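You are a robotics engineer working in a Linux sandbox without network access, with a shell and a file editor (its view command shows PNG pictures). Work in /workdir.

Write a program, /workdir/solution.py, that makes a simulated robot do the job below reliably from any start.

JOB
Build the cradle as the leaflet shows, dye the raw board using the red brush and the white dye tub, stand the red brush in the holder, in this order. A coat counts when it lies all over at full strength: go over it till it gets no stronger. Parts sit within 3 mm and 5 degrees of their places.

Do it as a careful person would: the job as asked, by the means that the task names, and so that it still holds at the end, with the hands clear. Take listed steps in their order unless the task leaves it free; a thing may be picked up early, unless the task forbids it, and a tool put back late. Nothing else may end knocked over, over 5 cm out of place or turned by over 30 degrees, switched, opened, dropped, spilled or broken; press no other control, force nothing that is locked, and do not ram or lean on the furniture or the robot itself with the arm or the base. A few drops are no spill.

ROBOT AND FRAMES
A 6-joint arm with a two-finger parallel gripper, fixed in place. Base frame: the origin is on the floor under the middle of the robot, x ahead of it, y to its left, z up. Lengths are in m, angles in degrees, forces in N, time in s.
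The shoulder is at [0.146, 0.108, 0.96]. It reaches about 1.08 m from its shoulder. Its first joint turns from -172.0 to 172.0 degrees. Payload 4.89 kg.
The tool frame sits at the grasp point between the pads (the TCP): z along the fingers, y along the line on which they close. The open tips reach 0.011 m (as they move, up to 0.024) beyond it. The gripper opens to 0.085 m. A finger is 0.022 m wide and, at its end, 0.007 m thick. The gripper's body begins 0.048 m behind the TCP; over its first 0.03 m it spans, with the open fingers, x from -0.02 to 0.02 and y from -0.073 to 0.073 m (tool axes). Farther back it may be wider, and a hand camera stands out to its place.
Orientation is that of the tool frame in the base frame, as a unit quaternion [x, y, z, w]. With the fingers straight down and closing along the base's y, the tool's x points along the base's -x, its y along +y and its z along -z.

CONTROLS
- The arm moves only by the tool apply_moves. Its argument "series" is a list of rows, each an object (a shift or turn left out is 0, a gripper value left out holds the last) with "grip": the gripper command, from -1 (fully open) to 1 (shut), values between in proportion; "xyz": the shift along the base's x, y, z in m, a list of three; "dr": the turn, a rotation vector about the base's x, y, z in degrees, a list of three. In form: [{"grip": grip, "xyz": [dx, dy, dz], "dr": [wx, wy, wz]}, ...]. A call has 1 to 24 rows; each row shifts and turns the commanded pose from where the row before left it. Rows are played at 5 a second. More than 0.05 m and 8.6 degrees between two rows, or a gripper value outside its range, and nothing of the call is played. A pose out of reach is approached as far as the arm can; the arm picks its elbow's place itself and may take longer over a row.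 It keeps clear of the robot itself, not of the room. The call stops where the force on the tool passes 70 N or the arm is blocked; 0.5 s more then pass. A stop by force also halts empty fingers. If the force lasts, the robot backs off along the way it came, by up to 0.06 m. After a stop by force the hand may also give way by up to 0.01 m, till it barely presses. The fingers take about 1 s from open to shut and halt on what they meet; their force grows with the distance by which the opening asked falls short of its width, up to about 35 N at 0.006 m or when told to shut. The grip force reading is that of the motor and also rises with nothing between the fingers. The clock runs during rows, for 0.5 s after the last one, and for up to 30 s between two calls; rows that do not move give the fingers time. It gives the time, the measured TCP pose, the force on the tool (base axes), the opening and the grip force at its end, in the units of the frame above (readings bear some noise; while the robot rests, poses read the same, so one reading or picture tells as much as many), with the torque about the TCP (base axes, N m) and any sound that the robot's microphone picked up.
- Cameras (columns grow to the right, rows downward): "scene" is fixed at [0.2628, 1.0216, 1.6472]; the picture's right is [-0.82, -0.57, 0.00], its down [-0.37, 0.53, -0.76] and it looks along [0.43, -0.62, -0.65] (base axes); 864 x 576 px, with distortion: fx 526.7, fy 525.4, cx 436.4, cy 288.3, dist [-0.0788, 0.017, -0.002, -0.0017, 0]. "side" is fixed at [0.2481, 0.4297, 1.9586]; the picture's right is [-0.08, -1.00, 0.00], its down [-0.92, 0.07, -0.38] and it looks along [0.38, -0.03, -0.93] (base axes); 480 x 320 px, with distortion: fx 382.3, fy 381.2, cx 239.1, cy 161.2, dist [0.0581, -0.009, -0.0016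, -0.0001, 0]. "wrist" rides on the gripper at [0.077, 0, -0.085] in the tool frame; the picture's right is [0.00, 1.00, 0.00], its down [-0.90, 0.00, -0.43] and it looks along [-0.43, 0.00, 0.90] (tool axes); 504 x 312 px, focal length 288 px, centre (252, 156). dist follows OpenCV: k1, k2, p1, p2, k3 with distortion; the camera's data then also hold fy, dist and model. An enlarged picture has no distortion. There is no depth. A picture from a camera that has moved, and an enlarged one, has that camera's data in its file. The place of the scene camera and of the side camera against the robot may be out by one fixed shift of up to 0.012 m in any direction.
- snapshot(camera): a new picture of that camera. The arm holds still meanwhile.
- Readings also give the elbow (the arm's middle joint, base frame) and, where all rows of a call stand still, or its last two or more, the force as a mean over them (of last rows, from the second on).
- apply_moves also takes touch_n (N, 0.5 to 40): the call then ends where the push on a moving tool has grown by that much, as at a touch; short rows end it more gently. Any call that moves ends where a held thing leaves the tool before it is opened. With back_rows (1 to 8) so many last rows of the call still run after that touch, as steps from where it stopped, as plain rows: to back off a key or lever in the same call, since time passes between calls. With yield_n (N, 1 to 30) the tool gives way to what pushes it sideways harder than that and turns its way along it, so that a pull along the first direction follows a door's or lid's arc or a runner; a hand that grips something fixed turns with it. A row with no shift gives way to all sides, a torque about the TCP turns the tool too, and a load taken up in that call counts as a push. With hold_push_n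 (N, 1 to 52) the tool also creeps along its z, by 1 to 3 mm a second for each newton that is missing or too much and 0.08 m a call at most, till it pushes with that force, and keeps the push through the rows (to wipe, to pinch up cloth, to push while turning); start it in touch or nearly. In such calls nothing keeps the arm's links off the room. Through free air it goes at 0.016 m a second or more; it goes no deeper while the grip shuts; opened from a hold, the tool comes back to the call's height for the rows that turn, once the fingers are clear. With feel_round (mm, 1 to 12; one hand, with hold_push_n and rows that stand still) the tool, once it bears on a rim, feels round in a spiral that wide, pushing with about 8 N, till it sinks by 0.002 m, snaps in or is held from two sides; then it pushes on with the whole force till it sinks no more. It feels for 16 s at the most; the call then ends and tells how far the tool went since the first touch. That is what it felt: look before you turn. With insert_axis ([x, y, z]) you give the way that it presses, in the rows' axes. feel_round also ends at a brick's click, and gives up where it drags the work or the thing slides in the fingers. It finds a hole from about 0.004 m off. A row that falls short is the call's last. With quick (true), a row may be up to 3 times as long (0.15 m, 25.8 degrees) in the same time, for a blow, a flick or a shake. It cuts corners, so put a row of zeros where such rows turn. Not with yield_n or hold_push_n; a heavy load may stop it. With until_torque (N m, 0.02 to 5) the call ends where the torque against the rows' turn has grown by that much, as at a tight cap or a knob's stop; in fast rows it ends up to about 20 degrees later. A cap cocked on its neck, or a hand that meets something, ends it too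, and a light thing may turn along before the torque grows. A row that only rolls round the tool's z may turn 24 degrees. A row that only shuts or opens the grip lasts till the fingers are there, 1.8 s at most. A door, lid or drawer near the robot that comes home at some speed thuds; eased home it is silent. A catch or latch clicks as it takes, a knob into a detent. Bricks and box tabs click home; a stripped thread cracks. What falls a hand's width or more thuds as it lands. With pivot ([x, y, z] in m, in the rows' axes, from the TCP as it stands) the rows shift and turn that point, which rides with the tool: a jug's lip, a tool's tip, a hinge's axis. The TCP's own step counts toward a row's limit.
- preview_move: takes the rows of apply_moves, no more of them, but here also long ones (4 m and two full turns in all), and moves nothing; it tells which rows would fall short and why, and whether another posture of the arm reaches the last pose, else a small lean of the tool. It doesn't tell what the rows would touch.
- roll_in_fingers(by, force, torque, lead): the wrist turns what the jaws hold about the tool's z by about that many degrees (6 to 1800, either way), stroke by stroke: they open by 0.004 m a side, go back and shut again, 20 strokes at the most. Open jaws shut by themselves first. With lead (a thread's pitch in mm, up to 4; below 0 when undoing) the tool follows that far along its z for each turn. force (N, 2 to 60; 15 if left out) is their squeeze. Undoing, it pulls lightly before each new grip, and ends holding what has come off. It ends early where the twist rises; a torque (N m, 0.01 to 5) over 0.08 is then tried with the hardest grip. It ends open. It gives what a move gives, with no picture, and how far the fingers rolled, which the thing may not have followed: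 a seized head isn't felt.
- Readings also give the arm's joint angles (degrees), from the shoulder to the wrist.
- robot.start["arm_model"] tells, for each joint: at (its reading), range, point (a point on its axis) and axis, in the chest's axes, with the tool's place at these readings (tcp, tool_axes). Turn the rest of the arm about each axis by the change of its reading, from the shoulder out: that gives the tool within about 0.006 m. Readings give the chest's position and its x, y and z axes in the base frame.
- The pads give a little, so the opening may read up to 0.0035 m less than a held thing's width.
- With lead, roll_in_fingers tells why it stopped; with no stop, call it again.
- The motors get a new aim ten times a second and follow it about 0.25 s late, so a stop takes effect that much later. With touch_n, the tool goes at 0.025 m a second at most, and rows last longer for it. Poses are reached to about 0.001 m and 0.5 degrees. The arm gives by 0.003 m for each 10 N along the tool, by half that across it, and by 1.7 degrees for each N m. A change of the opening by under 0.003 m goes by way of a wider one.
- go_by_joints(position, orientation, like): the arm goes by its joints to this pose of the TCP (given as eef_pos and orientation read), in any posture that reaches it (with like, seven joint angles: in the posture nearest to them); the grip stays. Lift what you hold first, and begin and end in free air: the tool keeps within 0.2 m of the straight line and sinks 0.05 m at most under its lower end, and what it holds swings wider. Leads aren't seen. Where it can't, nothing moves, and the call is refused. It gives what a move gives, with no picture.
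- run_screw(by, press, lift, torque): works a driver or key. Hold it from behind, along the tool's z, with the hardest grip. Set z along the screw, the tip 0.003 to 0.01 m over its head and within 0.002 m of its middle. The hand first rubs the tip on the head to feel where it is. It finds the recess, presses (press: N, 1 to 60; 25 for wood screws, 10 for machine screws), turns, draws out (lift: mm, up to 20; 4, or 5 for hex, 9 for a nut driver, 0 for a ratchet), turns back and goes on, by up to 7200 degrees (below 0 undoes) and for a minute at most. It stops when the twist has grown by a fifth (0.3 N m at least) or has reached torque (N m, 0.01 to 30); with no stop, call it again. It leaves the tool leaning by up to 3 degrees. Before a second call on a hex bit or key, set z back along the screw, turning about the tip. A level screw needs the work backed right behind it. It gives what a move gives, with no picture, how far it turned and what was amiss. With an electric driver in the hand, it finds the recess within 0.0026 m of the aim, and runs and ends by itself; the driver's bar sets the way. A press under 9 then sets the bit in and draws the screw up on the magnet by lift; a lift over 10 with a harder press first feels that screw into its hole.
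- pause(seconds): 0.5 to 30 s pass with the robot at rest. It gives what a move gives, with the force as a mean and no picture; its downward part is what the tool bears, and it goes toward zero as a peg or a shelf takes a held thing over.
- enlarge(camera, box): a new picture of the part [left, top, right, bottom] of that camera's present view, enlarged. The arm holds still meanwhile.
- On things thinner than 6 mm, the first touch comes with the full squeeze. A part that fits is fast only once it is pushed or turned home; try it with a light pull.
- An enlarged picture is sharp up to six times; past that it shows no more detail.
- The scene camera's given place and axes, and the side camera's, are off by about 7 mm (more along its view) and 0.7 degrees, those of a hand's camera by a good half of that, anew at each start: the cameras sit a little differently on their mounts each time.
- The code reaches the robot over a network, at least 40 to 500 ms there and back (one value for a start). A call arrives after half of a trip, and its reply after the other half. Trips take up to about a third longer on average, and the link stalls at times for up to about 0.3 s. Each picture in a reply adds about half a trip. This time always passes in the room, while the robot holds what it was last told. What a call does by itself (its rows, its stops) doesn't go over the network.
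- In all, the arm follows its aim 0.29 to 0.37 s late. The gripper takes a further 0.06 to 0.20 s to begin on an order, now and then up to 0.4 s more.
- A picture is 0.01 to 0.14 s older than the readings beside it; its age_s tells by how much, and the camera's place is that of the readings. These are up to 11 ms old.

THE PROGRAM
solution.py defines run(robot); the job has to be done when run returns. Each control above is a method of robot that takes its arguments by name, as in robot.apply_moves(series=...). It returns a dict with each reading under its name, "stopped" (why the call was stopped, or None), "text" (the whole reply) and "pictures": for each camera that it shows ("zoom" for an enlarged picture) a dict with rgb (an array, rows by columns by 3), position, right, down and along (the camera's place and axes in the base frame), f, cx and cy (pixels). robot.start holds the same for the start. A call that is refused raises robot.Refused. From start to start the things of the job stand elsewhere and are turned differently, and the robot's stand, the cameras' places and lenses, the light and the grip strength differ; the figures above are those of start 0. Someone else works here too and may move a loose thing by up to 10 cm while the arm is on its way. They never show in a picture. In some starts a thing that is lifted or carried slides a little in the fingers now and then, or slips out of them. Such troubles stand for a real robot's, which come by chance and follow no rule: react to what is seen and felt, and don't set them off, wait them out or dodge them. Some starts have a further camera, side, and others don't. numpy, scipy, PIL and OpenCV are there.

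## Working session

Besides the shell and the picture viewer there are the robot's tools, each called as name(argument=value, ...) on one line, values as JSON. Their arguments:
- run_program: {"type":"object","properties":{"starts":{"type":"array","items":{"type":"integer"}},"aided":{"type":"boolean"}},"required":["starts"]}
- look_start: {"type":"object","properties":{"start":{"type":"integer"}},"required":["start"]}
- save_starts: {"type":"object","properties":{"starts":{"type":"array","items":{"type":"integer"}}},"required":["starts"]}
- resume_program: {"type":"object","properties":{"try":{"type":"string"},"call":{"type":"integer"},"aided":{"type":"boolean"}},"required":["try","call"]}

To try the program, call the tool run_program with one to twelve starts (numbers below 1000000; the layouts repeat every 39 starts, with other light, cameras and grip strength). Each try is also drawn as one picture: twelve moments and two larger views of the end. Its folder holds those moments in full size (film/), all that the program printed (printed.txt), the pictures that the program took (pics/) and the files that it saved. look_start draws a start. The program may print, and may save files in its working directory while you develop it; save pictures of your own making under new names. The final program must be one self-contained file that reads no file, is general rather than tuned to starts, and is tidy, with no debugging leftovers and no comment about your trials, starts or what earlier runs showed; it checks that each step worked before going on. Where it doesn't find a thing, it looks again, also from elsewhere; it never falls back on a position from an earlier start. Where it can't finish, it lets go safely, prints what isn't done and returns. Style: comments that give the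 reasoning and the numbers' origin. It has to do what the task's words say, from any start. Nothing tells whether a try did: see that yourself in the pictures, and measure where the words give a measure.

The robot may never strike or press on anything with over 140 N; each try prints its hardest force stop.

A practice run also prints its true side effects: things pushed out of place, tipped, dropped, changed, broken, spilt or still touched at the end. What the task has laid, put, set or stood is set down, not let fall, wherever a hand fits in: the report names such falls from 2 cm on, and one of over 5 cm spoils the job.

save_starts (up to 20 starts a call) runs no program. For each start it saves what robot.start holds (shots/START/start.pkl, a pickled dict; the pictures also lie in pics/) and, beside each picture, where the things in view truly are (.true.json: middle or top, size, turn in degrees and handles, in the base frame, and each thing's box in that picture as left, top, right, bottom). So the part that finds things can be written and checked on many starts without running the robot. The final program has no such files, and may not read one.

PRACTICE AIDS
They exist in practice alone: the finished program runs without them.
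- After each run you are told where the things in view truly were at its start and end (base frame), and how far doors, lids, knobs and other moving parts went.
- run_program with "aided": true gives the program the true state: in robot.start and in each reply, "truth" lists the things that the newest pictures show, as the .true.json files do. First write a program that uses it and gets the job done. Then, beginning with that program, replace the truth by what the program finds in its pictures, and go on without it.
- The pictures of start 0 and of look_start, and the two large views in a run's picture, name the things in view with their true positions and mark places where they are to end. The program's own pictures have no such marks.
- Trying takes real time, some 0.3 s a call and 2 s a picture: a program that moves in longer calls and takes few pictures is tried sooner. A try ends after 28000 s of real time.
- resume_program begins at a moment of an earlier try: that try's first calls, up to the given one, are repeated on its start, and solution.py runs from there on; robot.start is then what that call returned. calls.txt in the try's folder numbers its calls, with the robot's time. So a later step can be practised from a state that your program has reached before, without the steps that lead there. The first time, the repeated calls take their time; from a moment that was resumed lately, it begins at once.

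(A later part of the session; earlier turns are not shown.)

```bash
            return self.upright_at(apply(board.frame, (x, lane, BOARD.size[2] + height))) @ self.grasp

        self.travel(tool(0, 0.02))
        self.measure_hold()
        arm.settle(tool(0, 0.004), MM)
        free = arm.force[2]
        for _ in range(12):
            if arm.force[2] - free > 1.5:
                break
            arm.straight(tool(0, arm.tool[2, 3] - tool(0, 0)[2, 3] - MM))
        else:
            raise Trouble("the brush did not reach the board")
        # Each stroke goes in three parts, so that the drift is made good before the board's end.
        for x in np.array([0.7, 1, 0, -0.7, -1, 0, 0.7, 1, 0, -0.7, -1, 0]) * STROKE_END:
            aim = tool(x, 0)
            aim[2, 3] = arm.tool[2, 3]
            arm.straight(aim, 0.012, hold_push_n=BRUSH_PUSH, insert_axis=[0, 0, -1])
        arm.straight(raised(arm.tool, 0.02), 0.01)

    def measure_coat(self, board):
        """How much deeper than raw wood the board's colour is, in 8 x 2 patches; seen past the brush."""
        view = self.look_at(apply(board.frame, (0, 0, 0.016)) - 0.14 * self.plan.origin[:3, 0], 0.32, 0)
        self.locate(board, [view])
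        patches = [[(x + dx, np.sign(lane) * y, 0.016) for dx in (-0.007, 0, 0.007) for y in (0.014, 0.017, 0.02)]
                   for lane in LANES for x in np.arange(-3.5, 4) * 0.028]
        colour = sample(view.colour, view.project(apply(board.frame, np.array(patches).reshape(-1, 3)))) - self.eye.white
        return (colour[:, 0] + colour[:, 1]).reshape(len(patches), -1).mean(1) - RAW_DEPTH

    def dye(self):
        """One more round over the whole board; the coat is done when a round has made it no stronger."""
        if not self.held:
            self.take_brush()
        board = self.occupant(*SEATS[-1])
        for lane in LANES:
            self.dip()
            self.paint(board, lane)
        before, self.depth = self.depth, self.measure_coat(board)
        self.coated = before is not None and (self.depth - before).max() < 0.04 and self.depth.min() > 0.35

    def recover(self):
        """Gets back to an empty hand in free air after a step went wrong."""
        arm, part = self.arm, self.held
        if part and not arm.holding:  # it fell, shortly before the arm stopped
            part.frame, part.unsure, self.held = arm.tool @ inv(self.grasp), True, None
            back = arm.last[:3, 3] - arm.tool[:3, 3]
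            part.frame = pose(back * min(0.5, 0.07 / (np.linalg.norm(back) + MM))) @ part.frame
        if not self.held:
            if arm.opening < 0.075:
                arm.grip(arm.opening + PLAY if arm.opening > 0.005 else 0.02)
            arm.straight(raised(arm.tool, 0.08), touch_n=15)
            return arm.grip(WIDE_OPEN)
        arm.straight(raised(arm.tool, 0.02), touch_n=15)
        self.stand_brush() if part.shape is BRUSH else self.set_aside()

    def step(self):
        """Does the next thing that the state of the work calls for; returns whether all is done."""
        unsure = [thing for thing in self.things if thing.unsure]
        seat = self.open_seat()
        if self.held and (unsure or seat or self.coated):
            self.stand_brush()
        elif unsure:
            self.find_again(unsure[0])
        elif not self.held and not self.brush_stands():
            self.stand_brush()
        elif seat:
            self.coated = False  # a last round follows any work on the cradle, which keeps the order of the steps
            self.build(*seat)
        elif not self.coated:
            self.dye()
        else:
            return self.inspect()
        return False

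    def inspect(self):
        views = [self.look_at(self.plan.origin[:3, 3] + (0, 0, 0.05), 0.28, yaw) for yaw in (0, -60)]
        for part in self.all_of(*PARTS):
            self.locate(part, views)
        return not self.open_seat() and not any(thing.unsure for thing in self.things)

    def work(self):
        """Works till the job is done; returns what is left undone."""
        self.survey()
        setbacks = 0
        for _ in range(80):
            try:
                if self.step():
                    return []
            except Trouble as trouble:
                print(f"Setback: {trouble}")
                setbacks += 1
                for _ in range(3):
                    try:
                        self.recover()
                        break
                    except Trouble as second:
                        print(f"Setback: {second}")
                if setbacks > 30:
                    break
        return [text for text, undone in (("the cradle is not complete", self.open_seat()),
                                          ("the board is not fully dyed", not self.coated),
                                          ("the brush is not in the holder", not self.brush_stands())) if undone]

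    def withdraw(self):
        """Lets go of whatever is still held, resting on what is under it, and takes the hand up and away."""
        if self.held:
            self.arm.straight(raised(self.arm.tool, -0.25), touch_n=3)
            self.let_go()
        x, z, _ = SWEEPS[0]
        self.travel(pose((x, 0.1, z), (0, -15, 0)) @ DOWN)


E
cat > dev/src/80_run.py <<'E'
def run(robot):
    job = Job(robot)
    try:
        undone = job.work()
    except (Trouble, robot.Refused) as trouble:
        undone = [f"stopped early: {trouble}"]
    try:
        job.withdraw()
    except (Trouble, robot.Refused) as trouble:
        undone.append(f"the hand may not be clear: {trouble}")
    print("Not done: " + "; ".join(undone) if undone else "Done: cradle built, board dyed, brush in its holder.")


E
python3 - <<'E'
p='/workdir/dev/src/20_shapes.py'; s=open(p).read()
s=s.replace('''ON_TIP = pose((0, 0, 0.0825), (0, -90, 0)) @ inv(BRUSH.middle)  # the brush upright on its bristles
''','''TIP = (-0.0825, 0, 0.006)
ON_TIP = pose(turn=(0, -90, 0)) @ pose(np.negative(TIP))  # the brush upright on its bristles
IN_HOLDER = flat((0, 0, 0.004), 90) @ ON_TIP
''')
open(p,'w').write(s)
p='/workdir/dev/src/50_scout.py'; s=open(p).read()
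s=s.replace('''        for view in views:
            view.blank_out()
''','').replace("pose(-anchor * 0, lean)","pose(turn=lean)")
open(p,'w').write(s)
E
cat > dev/src/90_dev.py <<'E'
import pickle as _pk, time as _time, traceback as _tb
LOG=[]; J=[None]; STOP_AFTER=None
def _truth_of(t,T,off):
    c=apply(t.frame,(0,0,{BEARER:.012,BAR:.018,BOARD:.0083,BRUSH:.006,TUB:.028}.get(t.shape,0)))
    c2=[x for x in T if 'centre' in x and x['name'] in {BEARER:['notched bearer'],BAR:['short nail bar'],BOARD:['raw board'],BRUSH:['red brush'],TUB:['white dye tub']}.get(t.shape,[])]
    if not c2: return ''
    x=min(c2,key=lambda x:np.linalg.norm(c-x['centre'])); yaw=wrap(yaw_of(t.frame)-x['yaw']-(90 if t.shape is BAR else 0))
    if t.shape is not BAR: yaw=wrap(2*yaw)/2
    tilt=np.degrees(np.arccos(np.clip(t.frame[2,0 if t.shape is BRUSH else 2],-1,1)))
    return f"err {((c-x['centre'])*1000).round(1)}"+('' if t.shape in(TUB,BRUSH) else f" yaw {yaw:.1f}")+(f" tilt {tilt:.0f}/{x['tilt']}" if x['tilt'] or tilt>1.5 else '')
def _err(t): return f"{t.shape.name} {_truth_of(t,LOG[-1]['truth'] or [],0)}"
_look=Eye.look
def _dev_look(self):
    import sys
    r=self.robot.snapshot(camera='wrist'); p=dict(r['pictures']['wrist']); v=View(self,p,self.arm.opening); rgb=p.pop('rgb'); p['png']=cv2.imencode('.png',rgb[:,:,::-1])[1]; j=J[0]
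    f=sys._getframe(2)
    while f.f_code.co_name in('look_at','look_round','<listcomp>','wrapped','look'): f=f.f_back
    LOG.append(dict(tag=f.f_code.co_name,cam='wrist',pic=p,reading={k:x for k,x in self.arm.reading.items() if k not in('pictures','text','truth')},truth=r.get('truth'),things=[(t.shape.name,t.frame.copy(),t.unsure) for t in j.things],
        held=None if not j.held else (j.held.shape.name,j.grasp.copy()),correction=self.correction.copy(),white=self.white.copy(),mount=self.given_mount,origin=j.plan.origin))
    v.index=len(LOG)-1
    return v
Eye.look=_dev_look
def _wrap(cls,name,before=None,after=None):
    f=getattr(cls,name)
    def wrapped(self,*a,**k):
        b=before(self,*a,**k) if before else None; r=f(self,*a,**k)
        if after: after(self,r,b,*a,**k)
        return r
    setattr(cls,name,wrapped)
_Q=[0]
_wrap(Eye,'fit',after=lambda s,r,b,*a,**k:_Q.__setitem__(0,r[1]))
_wrap(Scout,'survey',after=lambda s,r,b:print('survey',s.plan.origin[:3,3].round(4),round(yaw_of(s.plan.origin),2),'cam',(s.eye.correction[:3,3]*1000).round(1),turn_of(s.eye.correction).round(2),'front',round(s.plan.front,3),
   *[f"\n   {t.shape.name} {(apply(inv(s.plan.origin),t.place)*1000).round(1)} {yaw_of(t.frame):.1f} {_truth_of(t,[x for e in LOG[:3] for x in e['truth'] or []],0)}" for t in s.things[1:]]))
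_wrap(Scout,'locate',after=lambda s,r,b,t,v,*a:print(f"   locate #{v[-1].index} q{_Q[0]:.2f}",_err(t)))
_wrap(Scout,'find_again',before=lambda s,t:print('find_again',t.shape.name,t.place.round(3),'#',len(LOG)),after=lambda s,r,b,t:print(f'   found q{_Q[0]:.2f}',t.place.round(3),_err(t)))
_wrap(Handler,'take',before=lambda s,p,g:print(f"take {p.shape.name} t={s.arm.reading['clock']} cost {g.cost:.1f} roll {g.roll} w {g.width:.3f} at {(g.frame[:3,3]*1000).round()} z {(p.frame@g.frame)[:3,2].round(2)}"))
_wrap(Handler,'measure_hold',before=lambda s:s.grasp.copy(),after=lambda s,r,b:print(f"   hold #{r.index} q{_Q[0]:.2f} moved {((b@inv(s.grasp))[:3,3]*1000).round(1)} {turn_of(b@inv(s.grasp)).round(1)}",_err(s.held)))
_wrap(Handler,'press_home',after=lambda s,r,b,g,f:print(f"   pressed left {r*1000:.1f} off {((s.arm.tool@inv(s.grasp)-g)[:2,3]*1000).round(1)} F {s.arm.force}"))
_wrap(Job,'measure_coat',after=lambda s,r,b,bd:print('   coat',(r*100).round().astype(int).tolist()))
_wrap(Job,'paint',before=lambda s,b,l:_F.clear(),after=lambda s,r,b,*a:print('   paint F',_F[-16:]))
_F=[]
_wrap(Arm,'play',after=lambda s,r,b,*a,**k:_F.append(round(float(s.force[2]),1)))
_run=run; _init=Job.__init__
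def _dev_init(self,robot): J[0]=self; _init(self,robot)
Job.__init__=_dev_init
def run(robot):
    t=_time.process_time()
    try: _run(robot)
    except Exception: print(_tb.format_exc())
    _pk.dump(LOG,open('log.pkl','wb'))
    print('cpu',round(_time.process_time()-t),'clock',J[0].arm.reading['clock'],'pictures',len(LOG)); print(' '*1700)
E
python3 dev/build.py 90_dev
cat > dev/ts.py <<'E'
# offline replay of the survey on logged pictures
import sys,pickle,time; sys.path[:0]=['.','dev']
import solution as S, lg, numpy as np
class R:
    def __init__(s,run):
        s.start=pickle.load(open(f'shots/{int(run.split("start")[1])}/start.pkl','rb')); s.L=lg.load(run); s.i=0
    def snapshot(s,camera):
        e=s.L[s.i]; s.i+=1; p=dict(e['pic']); p.pop('png'); p['rgb']=lg.img(e)[:,:,::-1].copy(); return {'pictures':{'wrist':p},'truth':e['truth']}
S.Arm.follow=lambda *a,**k:False; S.Scout.travel=lambda *a:None
for run in sys.argv[1:]:
    S.LOG.clear(); t=time.time(); j=S.Job(R(run)); print(run)
    try: j.survey()
    except S.Trouble as e: print('TROUBLE',e)
    print(round(time.time()-t,1),'s',len(S.LOG))
E
python3 dev/ts.py 017_start0 014_start4 014_start6 014_start11 014_start23
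```

```text
017_start0
survey [0.7556 0.2906 0.8008] 89.98 cam [ 2.  -0.5  5.9] [0.05 0.12 0.17] front 0.19 
   leaflet [361.4  37.    0. ] -89.8  
   holder [-305.1  -22.8    0. ] 180.0  
   red brush [-311.1  -22.8   86.5] -90.0 err [0.3 0.6 1.3] 
   white dye tub [-192.6  -22.6    0. ] -61.1 err [1.1 1.  0.8] 
   board [-16.3 139.9   0. ] 84.9 err [0.7 0.3 1.1] yaw -0.1 
   bearer [306.6 182.3   0. ] -88.1 err [0.4 0.3 0.8] yaw -0.1 
   bearer [288.1  85.3   0. ] -86.2 err [0.4 0.8 0.8] yaw -0.2 
   nail bar [-280.8  142.3    0. ] 89.9 err [0.2 0.8 0.8] yaw -0.1 
   nail bar [-248.3   87.7    0. ] 91.3 err [0.8 0.4 0.8] yaw 0.3
22.4 s 8
014_start4
survey [0.9057 0.1899 0.7996] 89.95 cam [ 0.1  0.9 -5.7] [ 0.28 -0.03  0.54] front 0.205 
   leaflet [361.5  37.1   0. ] -89.8  
   holder [-305.2  -23.1    0. ] -179.5  
   red brush [-311.2  -23.2   86.5] -89.5 err [ 0.5 -0.4  0.1] 
   white dye tub [-421.9    3.7    0. ] -68.3 err [-0.5  3.  -0.4] 
   board [ 31.5 124.7   0. ] -79.7 err [ 1.   0.5 -0.1] yaw 0.3 
   bearer [356.4 144.    0. ] -93.3 err [ 1.   0.4 -0.4] yaw -0.3 
   bearer [300.9  77.9   0. ] -89.8 err [ 1.1 -0.2 -0.4] yaw 0.2 
   nail bar [-231.9  125.2    0. ] 35.9 err [ 0.3  0.1 -0.4] yaw -0.1 
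   nail bar [-671.1  250.5    0. ] -90.5 err [-1.255e+02 -4.389e+02 -4.000e-01] yaw -126.5
21.9 s 8
014_start6
survey [0.7553 0.1385 0.7995] 89.95 cam [2.5 4.1 0.4] [ 0.16  0.2  -0.3 ] front 0.185 
   leaflet [369.7  62.5   0. ] -90.4  
   holder [-304.9  -23.2    0. ] 180.0  
   red brush [-310.9  -23.2   86.5] -90.0 err [ 0.2 -1.5  0. ] 
   white dye tub [-408.4  -33.9    0. ] -119.8 err [-0.2  1.1 -0.5] 
   board [ 25.3 142.5   0. ] -96.0 err [ 0.8 -1.1 -0.2] yaw 0.0 
   bearer [307.4  98.7   0. ] -91.0 err [-0.2 -2.  -0.5] yaw -0.0 
   bearer [318.4 153.    0. ] -87.9 err [ 0.6 -2.  -0.5] yaw 0.1 
   nail bar [-268.5  128.3    0. ] 167.6 err [-0.2 -1.9 -0.5] yaw -0.4 
   nail bar [-214.3  -11.3    0. ] 83.3 err [ 0.4 -1.9 -0.5] yaw 0.3
21.1 s 8
014_start11
survey [0.8553 0.2886 0.7997] 89.9 cam [-2.4 -1.6  3.4] [ 0.18 -0.11 -0.18] front 0.205 
   leaflet [361.4  37.8   0. ] -89.6  
   holder [-304.8  -23.5    0. ] 179.7  
   red brush [-310.8  -23.5   86.5] -90.3 err [ 0.3 -1.2  0.2] 
   white dye tub [-203.   -40.3    0. ] 160.6 err [ 1.3 -0.5 -0.3] 
   board [-14.1 138.8   0. ] 88.5 err [ 0.5 -1.2 -0. ] yaw -0.5 
   bearer [313.1 149.3   0. ] -91.8 err [ 0.6 -1.  -0.3] yaw 0.2 
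   bearer [326.4  79.7   0. ] -84.8 err [ 0.2 -0.8 -0.3] yaw 0.2 
   nail bar [-239.9  108.1    0. ] 28.3 err [-0.2 -1.  -0.3] yaw 0.3 
   nail bar [-402.4   22.     0. ] 137.5 err [-0.4 -1.7 -0.3] yaw 0.5
21.5 s 8
014_start23
survey [0.9046 0.2888 0.7989] 89.98 cam [-2.  -2.6  6.1] [ 0.04 -0.01  0.26] front 0.205 
   leaflet [361.3  39.5   0. ] -89.5  
   holder [-305.2  -23.5    0. ] -179.7  
   red brush [-311.2  -23.5   86.5] -89.7 err [-0.1 -1.4 -0.6] 
   white dye tub [-210.1   33.5    0. ] 129.0 err [-0.  -1.3 -1.1] 
   board [ -7.6 145.5   0. ] 105.6 err [ 0.1 -0.7 -0.8] yaw -0.4 
   bearer [251.3 146.6   0. ] 87.8 err [-1.  -0.8 -1.1] yaw -0.2 
   bearer [280.2  84.3   0. ] -96.5 err [-0.6 -0.9 -1.1] yaw -0.5 
   nail bar [-297.   151.5    0. ] 110.0 err [-0.1 -1.1 -1.1] yaw 0.0 
   nail bar [ 29.1 251.9   0. ] 89.8 err [-100.4  325.    -1.1] yaw -20.2
38.4 s 12
```

```bash
cd /workdir && wc -l dev/src/*.py && cat dev/src/10_geometry.py dev/src/20_shapes.py
```

```text
  103 dev/src/10_geometry.py
  103 dev/src/20_shapes.py
  148 dev/src/30_arm.py
  214 dev/src/35_eye.py
  236 dev/src/40_plan.py
  190 dev/src/50_scout.py
  148 dev/src/60_hand.py
  218 dev/src/70_job.py
   13 dev/src/80_run.py
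  171 dev/src/90_aided.py
   51 dev/src/90_dev.py
   14 dev/src/91_track.py
    9 dev/src/92_wander.py
   29 dev/src/93_brush.py
 1647 total
import functools
import itertools

import cv2
import numpy as np
from scipy.spatial.transform import Rotation

MM = 0.001
inv = np.linalg.inv


class Trouble(Exception):
    """A step did not work; the text says which and how."""


class Lost(Trouble):
    """The thing that was held is no longer in the fingers."""


# ---------------------------------------------------------------- geometry
# A pose is a 4 x 4 matrix. A box is the 4 x 4 matrix that maps the cube [-1, 1]^3 onto it,
# so that `pose @ boxes` moves boxes.

def pose(position=(0, 0, 0), turn=(0, 0, 0)):
    """Pose from a position and a rotation vector in degrees; rows of them give a stack of poses."""
    result = np.zeros(np.broadcast_shapes(np.shape(position), np.shape(turn))[:-1] + (4, 4))
    result[..., :3, :3] = Rotation.from_rotvec(turn, degrees=True).as_matrix()
    result[..., :3, 3] = position
    result[..., 3, 3] = 1
    return result


def flat(position, yaw):
    return pose(position, np.multiply.outer(yaw, (0, 0, 1)))


def raised(frame, height):
    return pose((0, 0, height)) @ frame


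def apply(frame, points):
    moved = np.atleast_2d(points) @ np.swapaxes(frame[..., :3, :3], -1, -2) + frame[..., None, :3, 3]
    return moved if np.ndim(points) > 1 else moved[..., 0, :]


def turn_of(frame):
    return Rotation.from_matrix(frame[:3, :3]).as_rotvec(degrees=True)


def yaw_of(frame):
    return np.degrees(np.arctan2(frame[1, 0], frame[0, 0]))


def wrap(angle):
    return (angle + 180) % 360 - 180


def unit(vectors):
    return vectors / np.maximum(np.linalg.norm(vectors, axis=-1, keepdims=True), 1e-12)


def boxes(*spans):
    """Boxes from spans (x0, x1, y0, y1, z0, z1) in mm."""
    spans = np.reshape(spans, (-1, 3, 2)) * MM
    result = np.tile(np.eye(4), (len(spans), 1, 1))
    result[:, range(3), range(3)] = abs(spans[:, :, 1] - spans[:, :, 0]) / 2
    result[:, :3, 3] = spans.mean(axis=2)
    return result


def gaps(these, those):
    """For each of these boxes a lower bound of its distance to all of those (separating axes)."""
    apart = those[None, :, :3, 3] - these[:, None, :3, 3]
    extent = abs(these[:, :3, :3]).sum(2)[:, None] + abs(those[:, :3, :3]).sum(2)[None]
    gap = (abs(apart) - extent).max(2)
    i, j = np.nonzero(gap < 0.04)  # farther pairs need no closer test
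    a, b = these[i, :3, :3], those[j, :3, :3]
    edges_a, edges_b = a.transpose(0, 2, 1), b.transpose(0, 2, 1)
    crossed = np.cross(edges_a[:, :, None], edges_b[:, None]).reshape(-1, 9, 3)
    axes = unit(np.concatenate([edges_a, edges_b, crossed], axis=1))
    along = abs(axes @ apart[i, j, :, None])[..., 0] - abs(axes @ a).sum(2) - abs(axes @ b).sum(2)
    along[np.linalg.norm(axes, axis=2) < 0.5] = -np.inf  # parallel edges give no axis
    gap[i, j] = np.maximum(gap[i, j], along.max(1))
    return gap.min(1)


def blocked(eye, points, solid):
    """Which points are hidden from the eye by one of the boxes."""
    to_cube = inv(solid)
    origin = apply(to_cube, eye)
    ray = np.einsum("bij,nj->nbi", to_cube[:, :3, :3], points - eye) + 1e-12
    one, other = (-1 - origin) / ray, (1 - origin) / ray
    enter, leave = np.minimum(one, other).max(2), np.maximum(one, other).min(2)
    return ((enter < np.minimum(leave, 1)) & (leave > 0)).any(1)


def swollen(solid, by):
    """The boxes, larger by that much on every side."""
    result = solid.copy()
    result[:, :3, :3] *= 1 + by / np.linalg.norm(solid[:, :3, :3], axis=1, keepdims=True)
    return result


# ---------------------------------------------------------------- the things
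# Sizes were measured in calibrated pictures. A tint gives the ranges of hue (degrees), saturation and
# lightness of a material against the bench's white (see View); shading hardly changes the hue.
PLATE_BROWN = (33, 52), (0.11, 0.23), (-1.5, -0.35)
BEARER_PINK = (41, 53), (0.18, 0.6), (-2.0, 0.4)
BOARD_YELLOW = (55, 72), (0.17, 0.75), (-1.3, 0.4)  # raw or dyed
BAR_OLIVE = (54, 70), (0.25, 0.48), (-1.9, -0.12)
PRINT_BROWN = (35, 70), (0.10, 0.55), (-2.5, -0.5)
RED = (-12, 22), (0.3, 3.0), (-4.0, -0.2)
FILLET = 0.001  # all edges are rounded by about this radius


def inside(points, solid):
    return (abs(apply(inv(solid), points)) < 1).all(2).any(0)


def edges_of(solid, spacing):
    """Points on the outer edges of a union of boxes, with the normals of the two faces at each."""
    found = []
    for box, along, a, b in itertools.product(solid, range(3), (-1, 1), (-1, 1)):
        half, first, second = (box[:3, (along + k) % 3] for k in range(3))
        step = spacing if np.linalg.norm(half) > 0.03 else spacing / 2  # short edges are worth more
        count = max(int(2 * np.linalg.norm(half) / step), 1)
        for s in (np.arange(count) + 0.5) * 2 / count - 1:
            found.append([box[:3, 3] + s * half + a * first + b * second,
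                          unit(a * first), unit(b * second)])
    point, one, other = np.transpose(found, (1, 0, 2))
    seam = inside(point + 1e-4 * (one - other), solid) | inside(point + 1e-4 * (other - one), solid)
    return np.array(found)[~seam]


def circle(radius, height, count):
    angle = np.arange(count) * 2 * np.pi / count
    return np.column_stack([radius * np.cos(angle), radius * np.sin(angle), np.full(count, height)])


class Shape:
    """A kind of thing: origin in the middle of its foot, x along it, z up; spans in mm."""

    def __init__(self, name, tint, spans, extras=(), tinted=slice(None), spacing=0.005):
        self.name, self.tint = name, tint
        self.solid = boxes(*spans)
        self.hull = boxes(*spans, *extras)  # with pins and nails, which are too thin to outline
        self.edges = edges_of(self.solid, spacing)
        reach = abs(self.solid[:, :3, :3]).sum(2) + abs(self.solid[:, :3, 3])
        self.size = reach.max(0) * (2, 2, 1)
        self.middle = pose((0, 0, self.size[2] / 2))
        # The search by colour probes just inside and just outside the edges of what bears the tint.
        probes = edges_of(self.solid[tinted], spacing)
        probes = probes[np.random.default_rng(0).permutation(len(probes))[:60]]
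        outward = (probes[:, 1] + probes[:, 2]) * np.minimum(self.solid[0].diagonal()[:3], 0.003)
        self.core, self.shell = probes[:, 0] - outward, probes[:, 0] + 1.3 * outward
        self.core[::4] = (self.core[::4] + self.solid[tinted][:, :3, 3].mean(0)) / 2


def mirrored(*spans):
    return [(side * x0, side * x1, *rest) for x0, x1, *rest in spans for side in (-1, 1)]


PLATE = Shape("plate", PLATE_BROWN, [(-130, 130, -72, 72, 0, 8)],
              mirrored((56, 64, 38, 46, 8, 23), (56, 64, -46, -38, 8, 23)))
PLATE.hull = PLATE.hull[1:]  # its dowels alone: the planner counts the plate itself to the bench
BEARER = Shape("bearer", BEARER_PINK, [(-125, 125, -11.9, 11.9, 0, 15), (-79, 79, -11.9, 11.9, 15, 22.8)]
               + mirrored((110.7, 125, -11.9, 11.9, 15, 22.8)))
BAR = Shape("nail bar", BAR_OLIVE, [(-68, 68, -14.9, 14.9, 5, 18), (-29, 29, -14.9, 14.9, 0, 5)]
            + mirrored((55, 68, -14.9, 14.9, 0, 5)), [(-38, 38, -7, 7, 18, 36)])
NAILS = MM * np.array([(x, 6 if x % 24 == 0 else -6, z) for x in range(-36, 37, 12) for z in (23, 27, 31)])
BOARD = Shape("board", BOARD_YELLOW, [(-111.8, 111.8, -27.9, 27.9, 0, 15.8)])
HOLDER = Shape("holder", BAR_OLIVE, mirrored((16.5, 30, -21, 21, 0, 61))
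               + [(-16.5, 16.5, 8.5, 21, 0, 61), (-16.5, 16.5, -21, -8.5, 0, 61)])
BRUSH = Shape("red brush", RED, [(-16, -1, -12, 12, 0, 12), (-1, 30, -6.5, 6.5, 0, 12), (30, 82.5, -7.5, 7.5, 0, 12),
                                 (-44, -16, -13.5, 13.5, 0.7, 11.3), (-82.5, -44, -13, 13, 1, 11)], tinted=slice(3))
TIP = (-0.0825, 0, 0.006)
ON_TIP = pose(turn=(0, -90, 0)) @ pose(np.negative(TIP))  # the brush upright on its bristles
IN_HOLDER = flat((0, 0, 0.004), 90) @ ON_TIP

# The tub is round: it shows as a disc of dye, 40 mm in radius, inside a white rim of 44 mm.
TUB = Shape("white dye tub", RED, [(-44, 44, -18, 18, 0, 56), (-18, 18, -44, 44, 0, 56), (-35, 35, -35, 35, 0, 56)])
TUB.edges = np.concatenate([np.stack([circle(radius, 0.056, 48), circle(0, 1, 48), circle(side, 0, 48)], axis=1)
                            for radius, side in ((0.044, 1), (0.040, -1))])
TUB.core = np.concatenate([circle(0.035, 0.056, 24), circle(0.015, 0.056, 8)])
TUB.shell = circle(0.046, 0.056, 24)
TUB.solid = boxes((-20, 20, -20, 20, 0, 40))

# The leaflet is known by its dark view "from above"; its frame lies in the sheet, which leans back.
LEAFLET = Shape("leaflet", PRINT_BROWN, [(75, 197, 35, 102, -0.2, 0)], [(-211, 211, 0, 306, -60, 0)])
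PROPPED = pose(turn=(75, 0, 0))


class Thing:
    def __init__(self, shape, frame):
        self.shape, self.frame = shape, frame
        self.unsure = False  # it may no longer be where it was last seen

    @property
    def place(self):
        return self.frame[:3, 3]

    @property
    def hull(self):
        return self.frame @ self.shape.hull
```

```bash
cd /workdir && cat dev/src/30_arm.py dev/src/35_eye.py
```

```text
# ---------------------------------------------------------------- the arm
DOWN = pose(turn=(0, 180, 0))  # fingers down, closing along y, camera on the robot's side
WIDE_OPEN = 0.085
ROW_SHIFT, ROW_TURN = 0.04, 7.5  # per row, under the limits of 0.05 m and 8.6 degrees


def fingertip(opening):
    """How far the tips reach past the TCP: they swing on links 57 mm long, from 11 to 24 mm."""
    link = 0.05715
    return 0.024 - link + np.sqrt(link ** 2 - (opening / 2 - 0.0055) ** 2)


def hand_boxes(opening):
    """The hand's outline in the tool frame, from the figures given and from pictures of it."""
    half, tip = opening / 2 / MM, fingertip(opening) / MM
    spans = [(-20, 20, -45, 45, -100, -48), (-40, 40, -40, 40, -300, -78),  # palm, body and wrist
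             (-57, 99, -15, 15, -135, -82)]  # camera, its strut and the plug opposite
    # Each finger hangs on a slanting link, 16 mm thick, from its heel up to the knuckle.
    heel, knuckle = np.array([half + 25, tip - 51]), np.array([57 + 0.17 * half, -63 - 0.55 * half])
    slant = np.degrees(np.arctan2(knuckle[0] - heel[0], heel[1] - knuckle[1]))
    length = np.linalg.norm(knuckle - heel)
    side = np.concatenate([
        boxes((-11, 11, half, half + 14, tip - 42, tip), (-19, 19, half, half + 22, -50, tip - 42),
              (-15, 15, 0, knuckle[0] + 6, -100, knuckle[1])),
        pose((0, *heel * MM), (slant, 0, 0)) @ boxes((-15, 15, -8, 8, -length - 6, 6))])
    return np.concatenate([boxes(*spans), side, flat((0, 0, 0), 180) @ side])


class Arm:
    """Moves the tool through poses.

    The tool drifts a few millimetres off its commanded pose as it travels, but its reading is true.
    So every move starts from the reading, and fine work goes in short steps that each correct the last.
    """

    def __init__(self, robot):
        self.robot = robot
        self.reading = robot.start
        self.last = self.tool  # where the latest call began
        self.holding = 0  # the width of what is held
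        model = robot.start["arm_model"]
        point, axis = np.array(model["point"]), np.array(model["axis"])

        def link(a, b):
            return np.linalg.norm(np.cross(point[b] - point[a], axis[1]))

        self.shoulder = point[0] + robot.start["chest position"]
        self.length = link(1, 3) + link(3, 4)
        self.side_offset = (point[5] - point[0]) @ axis[1]
        self.wrist_offset = (point[5] - point[6]) @ axis[5]
        self.hand_length = (model["tcp"] - point[5]) @ axis[6]
        self.roll_limit = model["range"][6][1]

    @property
    def tool(self):
        turn = Rotation.from_quat(self.reading["orientation"]).as_rotvec(degrees=True)
        return pose(self.reading["eef_pos"], turn)

    @property
    def opening(self):
        return self.reading["gripper_width"]

    @property
    def force(self):
        return np.array(self.reading["ft_force"])

    def posture(self, tools):
        """Shoulder heading, forearm end and wrist roll for tool poses, in closed form."""
        centre = tools[:, :3, 3] - self.hand_length * tools[:, :3, 2] - self.shoulder
        distance = np.hypot(centre[:, 0], centre[:, 1])
        heading = (np.arctan2(centre[:, 1], centre[:, 0])
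                   - np.arcsin(np.minimum(self.side_offset / distance, 1)))
        left = np.column_stack([-np.sin(heading), np.cos(heading), 0 * heading])
        outward = unit(np.cross(tools[:, :3, 2], left))
        forearm_end = centre - self.wrist_offset * outward - self.side_offset * left
        roll = np.arctan2((outward * tools[:, :3, 1]).sum(1), -(outward * tools[:, :3, 0]).sum(1))
        return np.degrees(heading), forearm_end, np.degrees(roll)

    def spare_reach(self, tools):
        """How much farther the arm could stretch at each pose; below 0 it does not get there."""
        _, forearm_end, roll = self.posture(np.reshape(tools, (-1, 4, 4)))
        spare = self.length - np.linalg.norm(forearm_end, axis=1)
        return np.where(abs(roll) < self.roll_limit - 4, spare, -1.0)

    def line(self, start, end, step=ROW_SHIFT):
        """Poses on a straight line, a row apart, turning the way that the last joint allows."""
        ends = np.array([start, end])
        heading, _, roll = self.posture(ends)
        # The turn is split into a lean and a yaw; the yaw is unwrapped by the joint's angle.
        spin = Rotation.from_matrix((ends @ DOWN)[:, :3, :3])
        quat = spin.as_quat()
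        yaw = np.degrees(2 * np.arctan2(quat[:, 2], quat[:, 3]))
        yaw = heading - roll + wrap(yaw - heading + roll)
        lean = (spin * Rotation.from_euler("z", -yaw[:, None], degrees=True)).as_rotvec(degrees=True)
        angle = abs(yaw[1] - yaw[0]) + np.linalg.norm(lean[1] - lean[0])
        shift = end[:3, 3] - start[:3, 3]
        rows = int(np.ceil(max(np.linalg.norm(shift) / step, angle / ROW_TURN, 1)))
        return [pose(start[:3, 3] + s * shift, lean[0] + s * (lean[1] - lean[0]))
                @ flat((0, 0, 0), yaw[0] + s * (yaw[1] - yaw[0])) @ DOWN
                for s in np.arange(1, rows + 1) / rows]

    def play(self, rows, **options):
        """Plays rows; returns whether they ended at a touch that was asked for."""
        self.last = self.tool
        self.reading = self.robot.apply_moves(series=rows, **options)
        stop = self.reading["stopped"] or ""
        touched = "as much as was asked" in stop
        if stop and not touched:
            self.reading = self.robot.pause(seconds=1)  # lets the fingers close up if they are empty
        if self.opening < self.holding - 0.006:
            self.holding = 0
            raise Lost("it slipped out of the fingers")
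        if stop and not touched:
            raise Trouble(f"the arm was stopped: {stop}")
        return touched

    def follow(self, path, **options):
        """Runs through the poses; returns whether that ended at a touch."""
        while len(path):
            stretch = [self.tool] + self.line(self.tool, path[0], 0.048) + list(path[1:])
            stretch, path = stretch[:23], stretch[23:]
            rows = [{"xyz": (b[:3, 3] - a[:3, 3]).tolist(), "dr": turn_of(b @ inv(a)).tolist()}
                    for a, b in zip(stretch, stretch[1:])]
            if self.play(rows + [{}, {}], **options):  # the still rows let it come to rest
                return True
        return False

    def straight(self, end, step=ROW_SHIFT, **options):
        return self.follow(self.line(self.tool, end, step), **options)

    def settle(self, target, within=0.0007):
        """Corrects the pose till it is that close to the target; each move jitters by 0.4 mm."""
        for _ in range(4):
            off = target @ inv(self.tool)
            if abs(target - self.tool)[:3, 3].max() < within and np.linalg.norm(turn_of(off)) < 0.25:
                break
            self.straight(target)

    def creep(self, target, step, touch):
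        """Goes to the target in corrected steps; returns whether it touched something on the way."""
        return any(self.straight(waypoint, touch_n=touch) for waypoint in self.line(self.tool, target, step))

    def grip(self, opening):
        """Sets the fingers to that opening; 0 shuts them with the full force."""
        self.holding = 0
        self.play([{"grip": float(np.clip(1 - 2 * opening / WIDE_OPEN, -1, 1))}])


# ---------------------------------------------------------------- seeing
# How far a fit may move a thing: shifts (m) and turns (degrees) about its middle, along the base's axes.
SLIDING = np.array([0.010, 0.010, 0, 0, 0, 5])
FLOATING = np.array([0.010, 0.010, 0.010, 0, 0, 5])
TUMBLING = np.array([0.010, 0.010, 0.010, 5, 5, 5])
MOUNT_ERROR = np.array([0.003, 0.003, 0.003, 0.4, 0.4, 0.4])  # as the robot's data sheet gives it
CORNERS = np.array(list(itertools.product((-1, 1), repeat=3)))


def colours(rgb):
    """log(R / G), log(G / B) and log lightness: a colour cast only shifts them."""
    logs = np.log(cv2.GaussianBlur(rgb.astype(np.float32), (0, 0), 0.8) + 4)
    return np.dstack([logs[..., 0] - logs[..., 1], logs[..., 1] - logs[..., 2], logs.mean(2)])


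def sample(image, pixels):
    """The image's values at those (column, row) places; NaN outside it."""
    flat_pixels = pixels.reshape(-1, 2).astype(np.float32)
    padded = np.resize(flat_pixels, (len(flat_pixels) // 1000 + 1, 1000, 2))  # remap wants short rows
    values = cv2.remap(image, padded, None, cv2.INTER_LINEAR, borderValue=(np.nan,) * 4)
    return values.reshape(-1, *image.shape[2:])[:len(flat_pixels)].reshape(pixels.shape[:-1] + image.shape[2:])


def camera_of(picture):
    axes = Rotation.from_matrix(np.column_stack([picture["right"], picture["down"], picture["along"]]))
    return pose(picture["position"], axes.as_rotvec(degrees=True))


class View:
    """A picture from the hand's camera, with the fingers blanked out."""

    def __init__(self, eye, picture, opening):
        self.eye, self.rgb = eye, picture["rgb"]
        self.given = camera_of(picture)
        self.focal = picture["f"]
        self.centre = np.array([picture["cx"], picture["cy"]]) - 0.5
        fingers = np.zeros(self.rgb.shape[:2], np.uint8)
        for corners in apply(inv(eye.mount) @ hand_boxes(opening)[3:], CORNERS):
            if corners[:, 2].min() > 0.005:
                cv2.fillConvexPoly(fingers, cv2.convexHull(self.pixels(corners).astype(np.int32)), 1)
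        self.blank = np.where(cv2.dilate(fingers, np.ones((7, 7))), np.nan, 0).astype(np.float32)
        self.colour = colours(self.rgb) + self.blank[..., None]
        # For edges: lightness and two colour differences, weighted to show wood against a grey as clearly.
        mix = np.array([[1, 1, 1], [6, -6, 0], [0, 6, -6]], np.float32) / 3
        self.signal = cv2.GaussianBlur(self.rgb.astype(np.float32), (0, 0), 0.6) @ mix.T + self.blank[..., None]
        self.maps = {}

    @property
    def camera(self):
        return self.given @ self.eye.correction

    def pixels(self, seen):
        return self.focal * seen[..., :2] / np.maximum(seen[..., 2:], 1e-3) + self.centre

    def project(self, points):
        return self.pixels(apply(inv(self.camera), points))

    def likeness(self, tint):
        """For each pixel, from 0 to 1, how well it fits a tint."""
        if tint not in self.maps:
            red, yellow, lightness = np.moveaxis(self.colour - self.eye.white, 2, 0)
            values = np.degrees(np.arctan2(yellow, red)), np.hypot(red, yellow), lightness
            self.maps[tint] = np.prod([np.clip(0.5 + np.minimum(value - low, high - value) / soft, 0, 1)
                                       for value, (low, high), soft in zip(values, tint, (6, 0.05, 0.3))], axis=0)
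        return self.maps[tint]

    def outline(self, shape, frame, covers):
        """The edge points in sight, in the shape's frame; their tangents; and which have the background beside them."""
        eye = apply(inv(frame), self.camera[:3, 3])
        point, one, other = shape.edges.transpose(1, 0, 2)
        tangent, sight = np.cross(one, other), unit(eye - point)
        facing = np.column_stack([(one * sight).sum(1), (other * sight).sum(1)])
        rim = facing.min(1) < 0
        # The two edges of a face that shows as a sliver (a face is some 12 mm high) run into each other.
        sliver = np.where(rim, facing.max(1), facing.min(1)) * 0.012 * self.focal / np.linalg.norm(eye - point, axis=1)
        keep = (facing.max(1) > 0) & (sliver > np.where(rim, 1.2, 2.4))
        keep &= abs((tangent * sight).sum(1)) < 0.95
        outward = unit(np.cross(tangent, sight))
        outward *= np.sign((outward * (one + other)).sum(1))[:, None]
        outward[~rim] = unit(one + other)[~rim]
        keep[keep] = ~blocked(eye, (point + 3e-4 * (one + other))[keep], np.concatenate([shape.solid, inv(frame) @ covers]))
        return (point + FILLET * (outward - one - other))[keep], tangent[keep], outward[keep], rim[keep]

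    def find_edges(self, shape, frame, covers, reach):
        """Searches across each edge point, `reach` pixels either way, for the strongest step in the picture.

        Gives the points, their normals in the picture, the steps' places along these, and their strengths.
        """
        point, tangent, outward, rim = self.outline(shape, frame, covers)
        at = self.project(apply(frame, point))
        along = unit(self.project(apply(frame, point + MM * tangent)) - at)
        normal = along[:, ::-1] * (1, -1)
        normal *= np.sign(((self.project(apply(frame, point + MM * outward)) - at) * normal).sum(1))[:, None]
        offsets = np.arange(-reach - 1.5, reach + 1.6, 0.5)
        across = at[:, None] + offsets[:, None] * normal[:, None]
        profile = np.mean([sample(self.signal, across + s * along[:, None]) for s in (-1, 0, 1)], axis=0)
        step = np.linalg.norm(profile[:, 2:] - profile[:, :-2], axis=2) / (profile[:, :, :1].mean(1) + 20)
        peak = (step[:, 1:-1] >= step[:, :-2]) & (step[:, 1:-1] > step[:, 2:])
        # At a rim the thing's tint should end; elsewhere any step counts, the nearer the better.
        like = np.nan_to_num(sample(self.likeness(shape.tint), across))
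        ends = np.clip(like[:, :-4] - like[:, 4:], 0, 1) * rim[:, None]
        merit = np.sqrt(step[:, 1:-1]) * peak * (1 + 2 * ends) * np.exp(-0.5 * (offsets[2:-2] / (reach + 0.5)) ** 2)
        seen = np.nonzero(np.isfinite(step).all(1))[0]
        best = merit[seen].argmax(1)
        before, top, after = (step[seen, best + k] for k in range(3))
        shift = offsets[best + 2] + 0.25 * np.clip((after - before) / (2 * top - before - after + 1e-9), -1, 1)
        strength = np.clip(top / 0.05, 0, 1) ** 2 * peak[seen, best]  # grain and noise make steps of about 0.01
        return point[seen], normal[seen], (at[seen] * normal[seen]).sum(1) + shift, strength


class Eye:
    """Finds things in views: roughly by their tint, then finely by their edges."""

    def __init__(self, robot, arm):
        self.robot, self.arm = robot, arm
        self.given_mount = inv(arm.tool) @ camera_of(robot.start["pictures"]["wrist"])
        self.correction = np.eye(4)
        self.white = np.zeros(3, np.float32)
        self.random = np.random.default_rng(0)

    @property
    def mount(self):
        return self.given_mount @ self.correction

    def look(self):
        return View(self, self.robot.snapshot(camera="wrist")["pictures"]["wrist"], self.arm.opening)

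    def balance(self, views):
        """Takes the bench, the largest light and nearly grey area, for white."""
        colour = np.concatenate([view.colour.reshape(-1, 3) for view in views])
        grey = colour[np.hypot(colour[:, 0], colour[:, 1]) < 0.22]
        self.white = np.median(grey[grey[:, 2] > np.percentile(grey[:, 2], 60)], axis=0)
        for view in views:
            view.maps.clear()

    def tinted(self, tint, views, points):
        """From 0 to 1, how well all views that see a point agree that it has the tint; NaN if none sees it."""
        logs = np.log(0.1 + 0.9 * np.array([sample(view.likeness(tint), view.project(points)) for view in views]))
        count = np.isfinite(logs).sum(0)
        return np.where(count, (np.exp(np.nansum(logs, axis=0) / np.maximum(count, 1)) - 0.1) / 0.9, np.nan)

    def match(self, shape, views, frames):
        """Near 1 for poses with the tint inside the outline and not around it."""
        core, shell = (self.tinted(shape.tint, views, apply(frames, probes)) for probes in (shape.core, shape.shell))
        return np.nan_to_num(core, nan=0.3).mean(-1) - 0.7 * np.nan_to_num(shell, nan=0.3).mean(-1)

    @staticmethod
    def nudged(shape, frame, change, pivot=None):
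        """The pose shifted along and turned about the pivot's axes; by default the base's, at its middle."""
        if pivot is None:
            pivot = pose(apply(frame, shape.core.mean(0)))
        return pivot @ pose(change[..., :3], change[..., 3:]) @ inv(pivot) @ frame

    def climb(self, shape, views, frames, give, pivot=None):
        """Lets the best-matching of the poses climb, each by itself; gives those that end apart, best first."""
        score = np.concatenate([self.match(shape, views, part) for part in np.array_split(frames, 10)])
        frames = frames[np.argsort(-score)[:40]]
        for scale in np.geomspace(1.2, 0.1, 12):
            change = self.random.normal(size=(len(frames), 16, 6)) * give * scale
            change[:, 0] = 0
            tries = np.array([self.nudged(shape, frame, steps, pivot) for frame, steps in zip(frames, change)])
            score = self.match(shape, views, tries)
            frames, score = tries[range(len(frames)), score.argmax(1)], score.max(1)
        distinct = []
        for frame in frames[np.argsort(-score)]:
            if all(np.linalg.norm(frame[:3, 3] - other[:3, 3]) > 0.008 for other in distinct):
                distinct.append(frame)
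        return distinct

    def fit(self, shape, frame, views, give, covers, reach=4, pivot=None, calibrate=False):
        """Fits the shape's edges to the views; gives the pose and the share of edges that the views bear out.

        With `calibrate` the camera's place on the hand is fitted along with it.
        """
        scale = np.concatenate([give, MOUNT_ERROR * calibrate])
        free = np.nonzero(scale)[0]
        covers, before = swollen(covers, 0.0015), self.correction

        def placed(x):
            self.correction = before @ pose((x * scale)[6:9], (x * scale)[9:])
            return self.nudged(shape, frame, (x * scale)[:6], pivot)

        def misses(x):
            moved = placed(x)
            return np.concatenate([(view.project(apply(moved, point)) * normal).sum(1) - found
                                   for view, (point, normal, found, _) in zip(views, edges)])

        x = np.zeros(12)
        for pixels in (reach, reach, max(reach / 2, 2), 2, 1.5):
            edges = [view.find_edges(shape, placed(x), covers, pixels) for view in views]
            strength = np.concatenate([edge[3] for edge in edges])
            if len(strength) < 12:
                return placed(0 * x), 0.0
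            miss = misses(x)
            slopes = np.column_stack([(misses(x + 0.01 * np.eye(12)[k]) - miss) / 0.01 for k in free])
            step = np.zeros(len(free))
            for tolerance in pixels * np.array([1, 0.5, 0.33, 0.33]):
                # Neighbouring points err alike, so each counts as if it were good to only a pixel.
                weighted = slopes.T * strength / (1 + ((miss + slopes @ step) / tolerance) ** 2)
                step = -np.linalg.solve(weighted @ slopes + np.eye(len(free)), weighted @ miss + x[free])
            x[free] += step
        return placed(x), float(np.mean(strength * np.exp(-0.5 * (misses(x) / 0.8) ** 2)))

    def nails_shown(self, frame, views, covers):
        """How much darker than their surroundings the places are where a bar at this pose has its nails."""
        dark = []
        for view in views:
            points = apply(frame, NAILS)
            points = points[~blocked(view.camera[:3, 3], points, np.concatenate([frame @ BAR.solid, covers]))]
            thin = cv2.morphologyEx(colours(view.rgb)[..., 2], cv2.MORPH_BLACKHAT, np.ones((7, 7)))
            dark += list(sample(thin + view.blank, view.project(points)))
        return np.nansum(dark) / len(NAILS) / len(views)
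```

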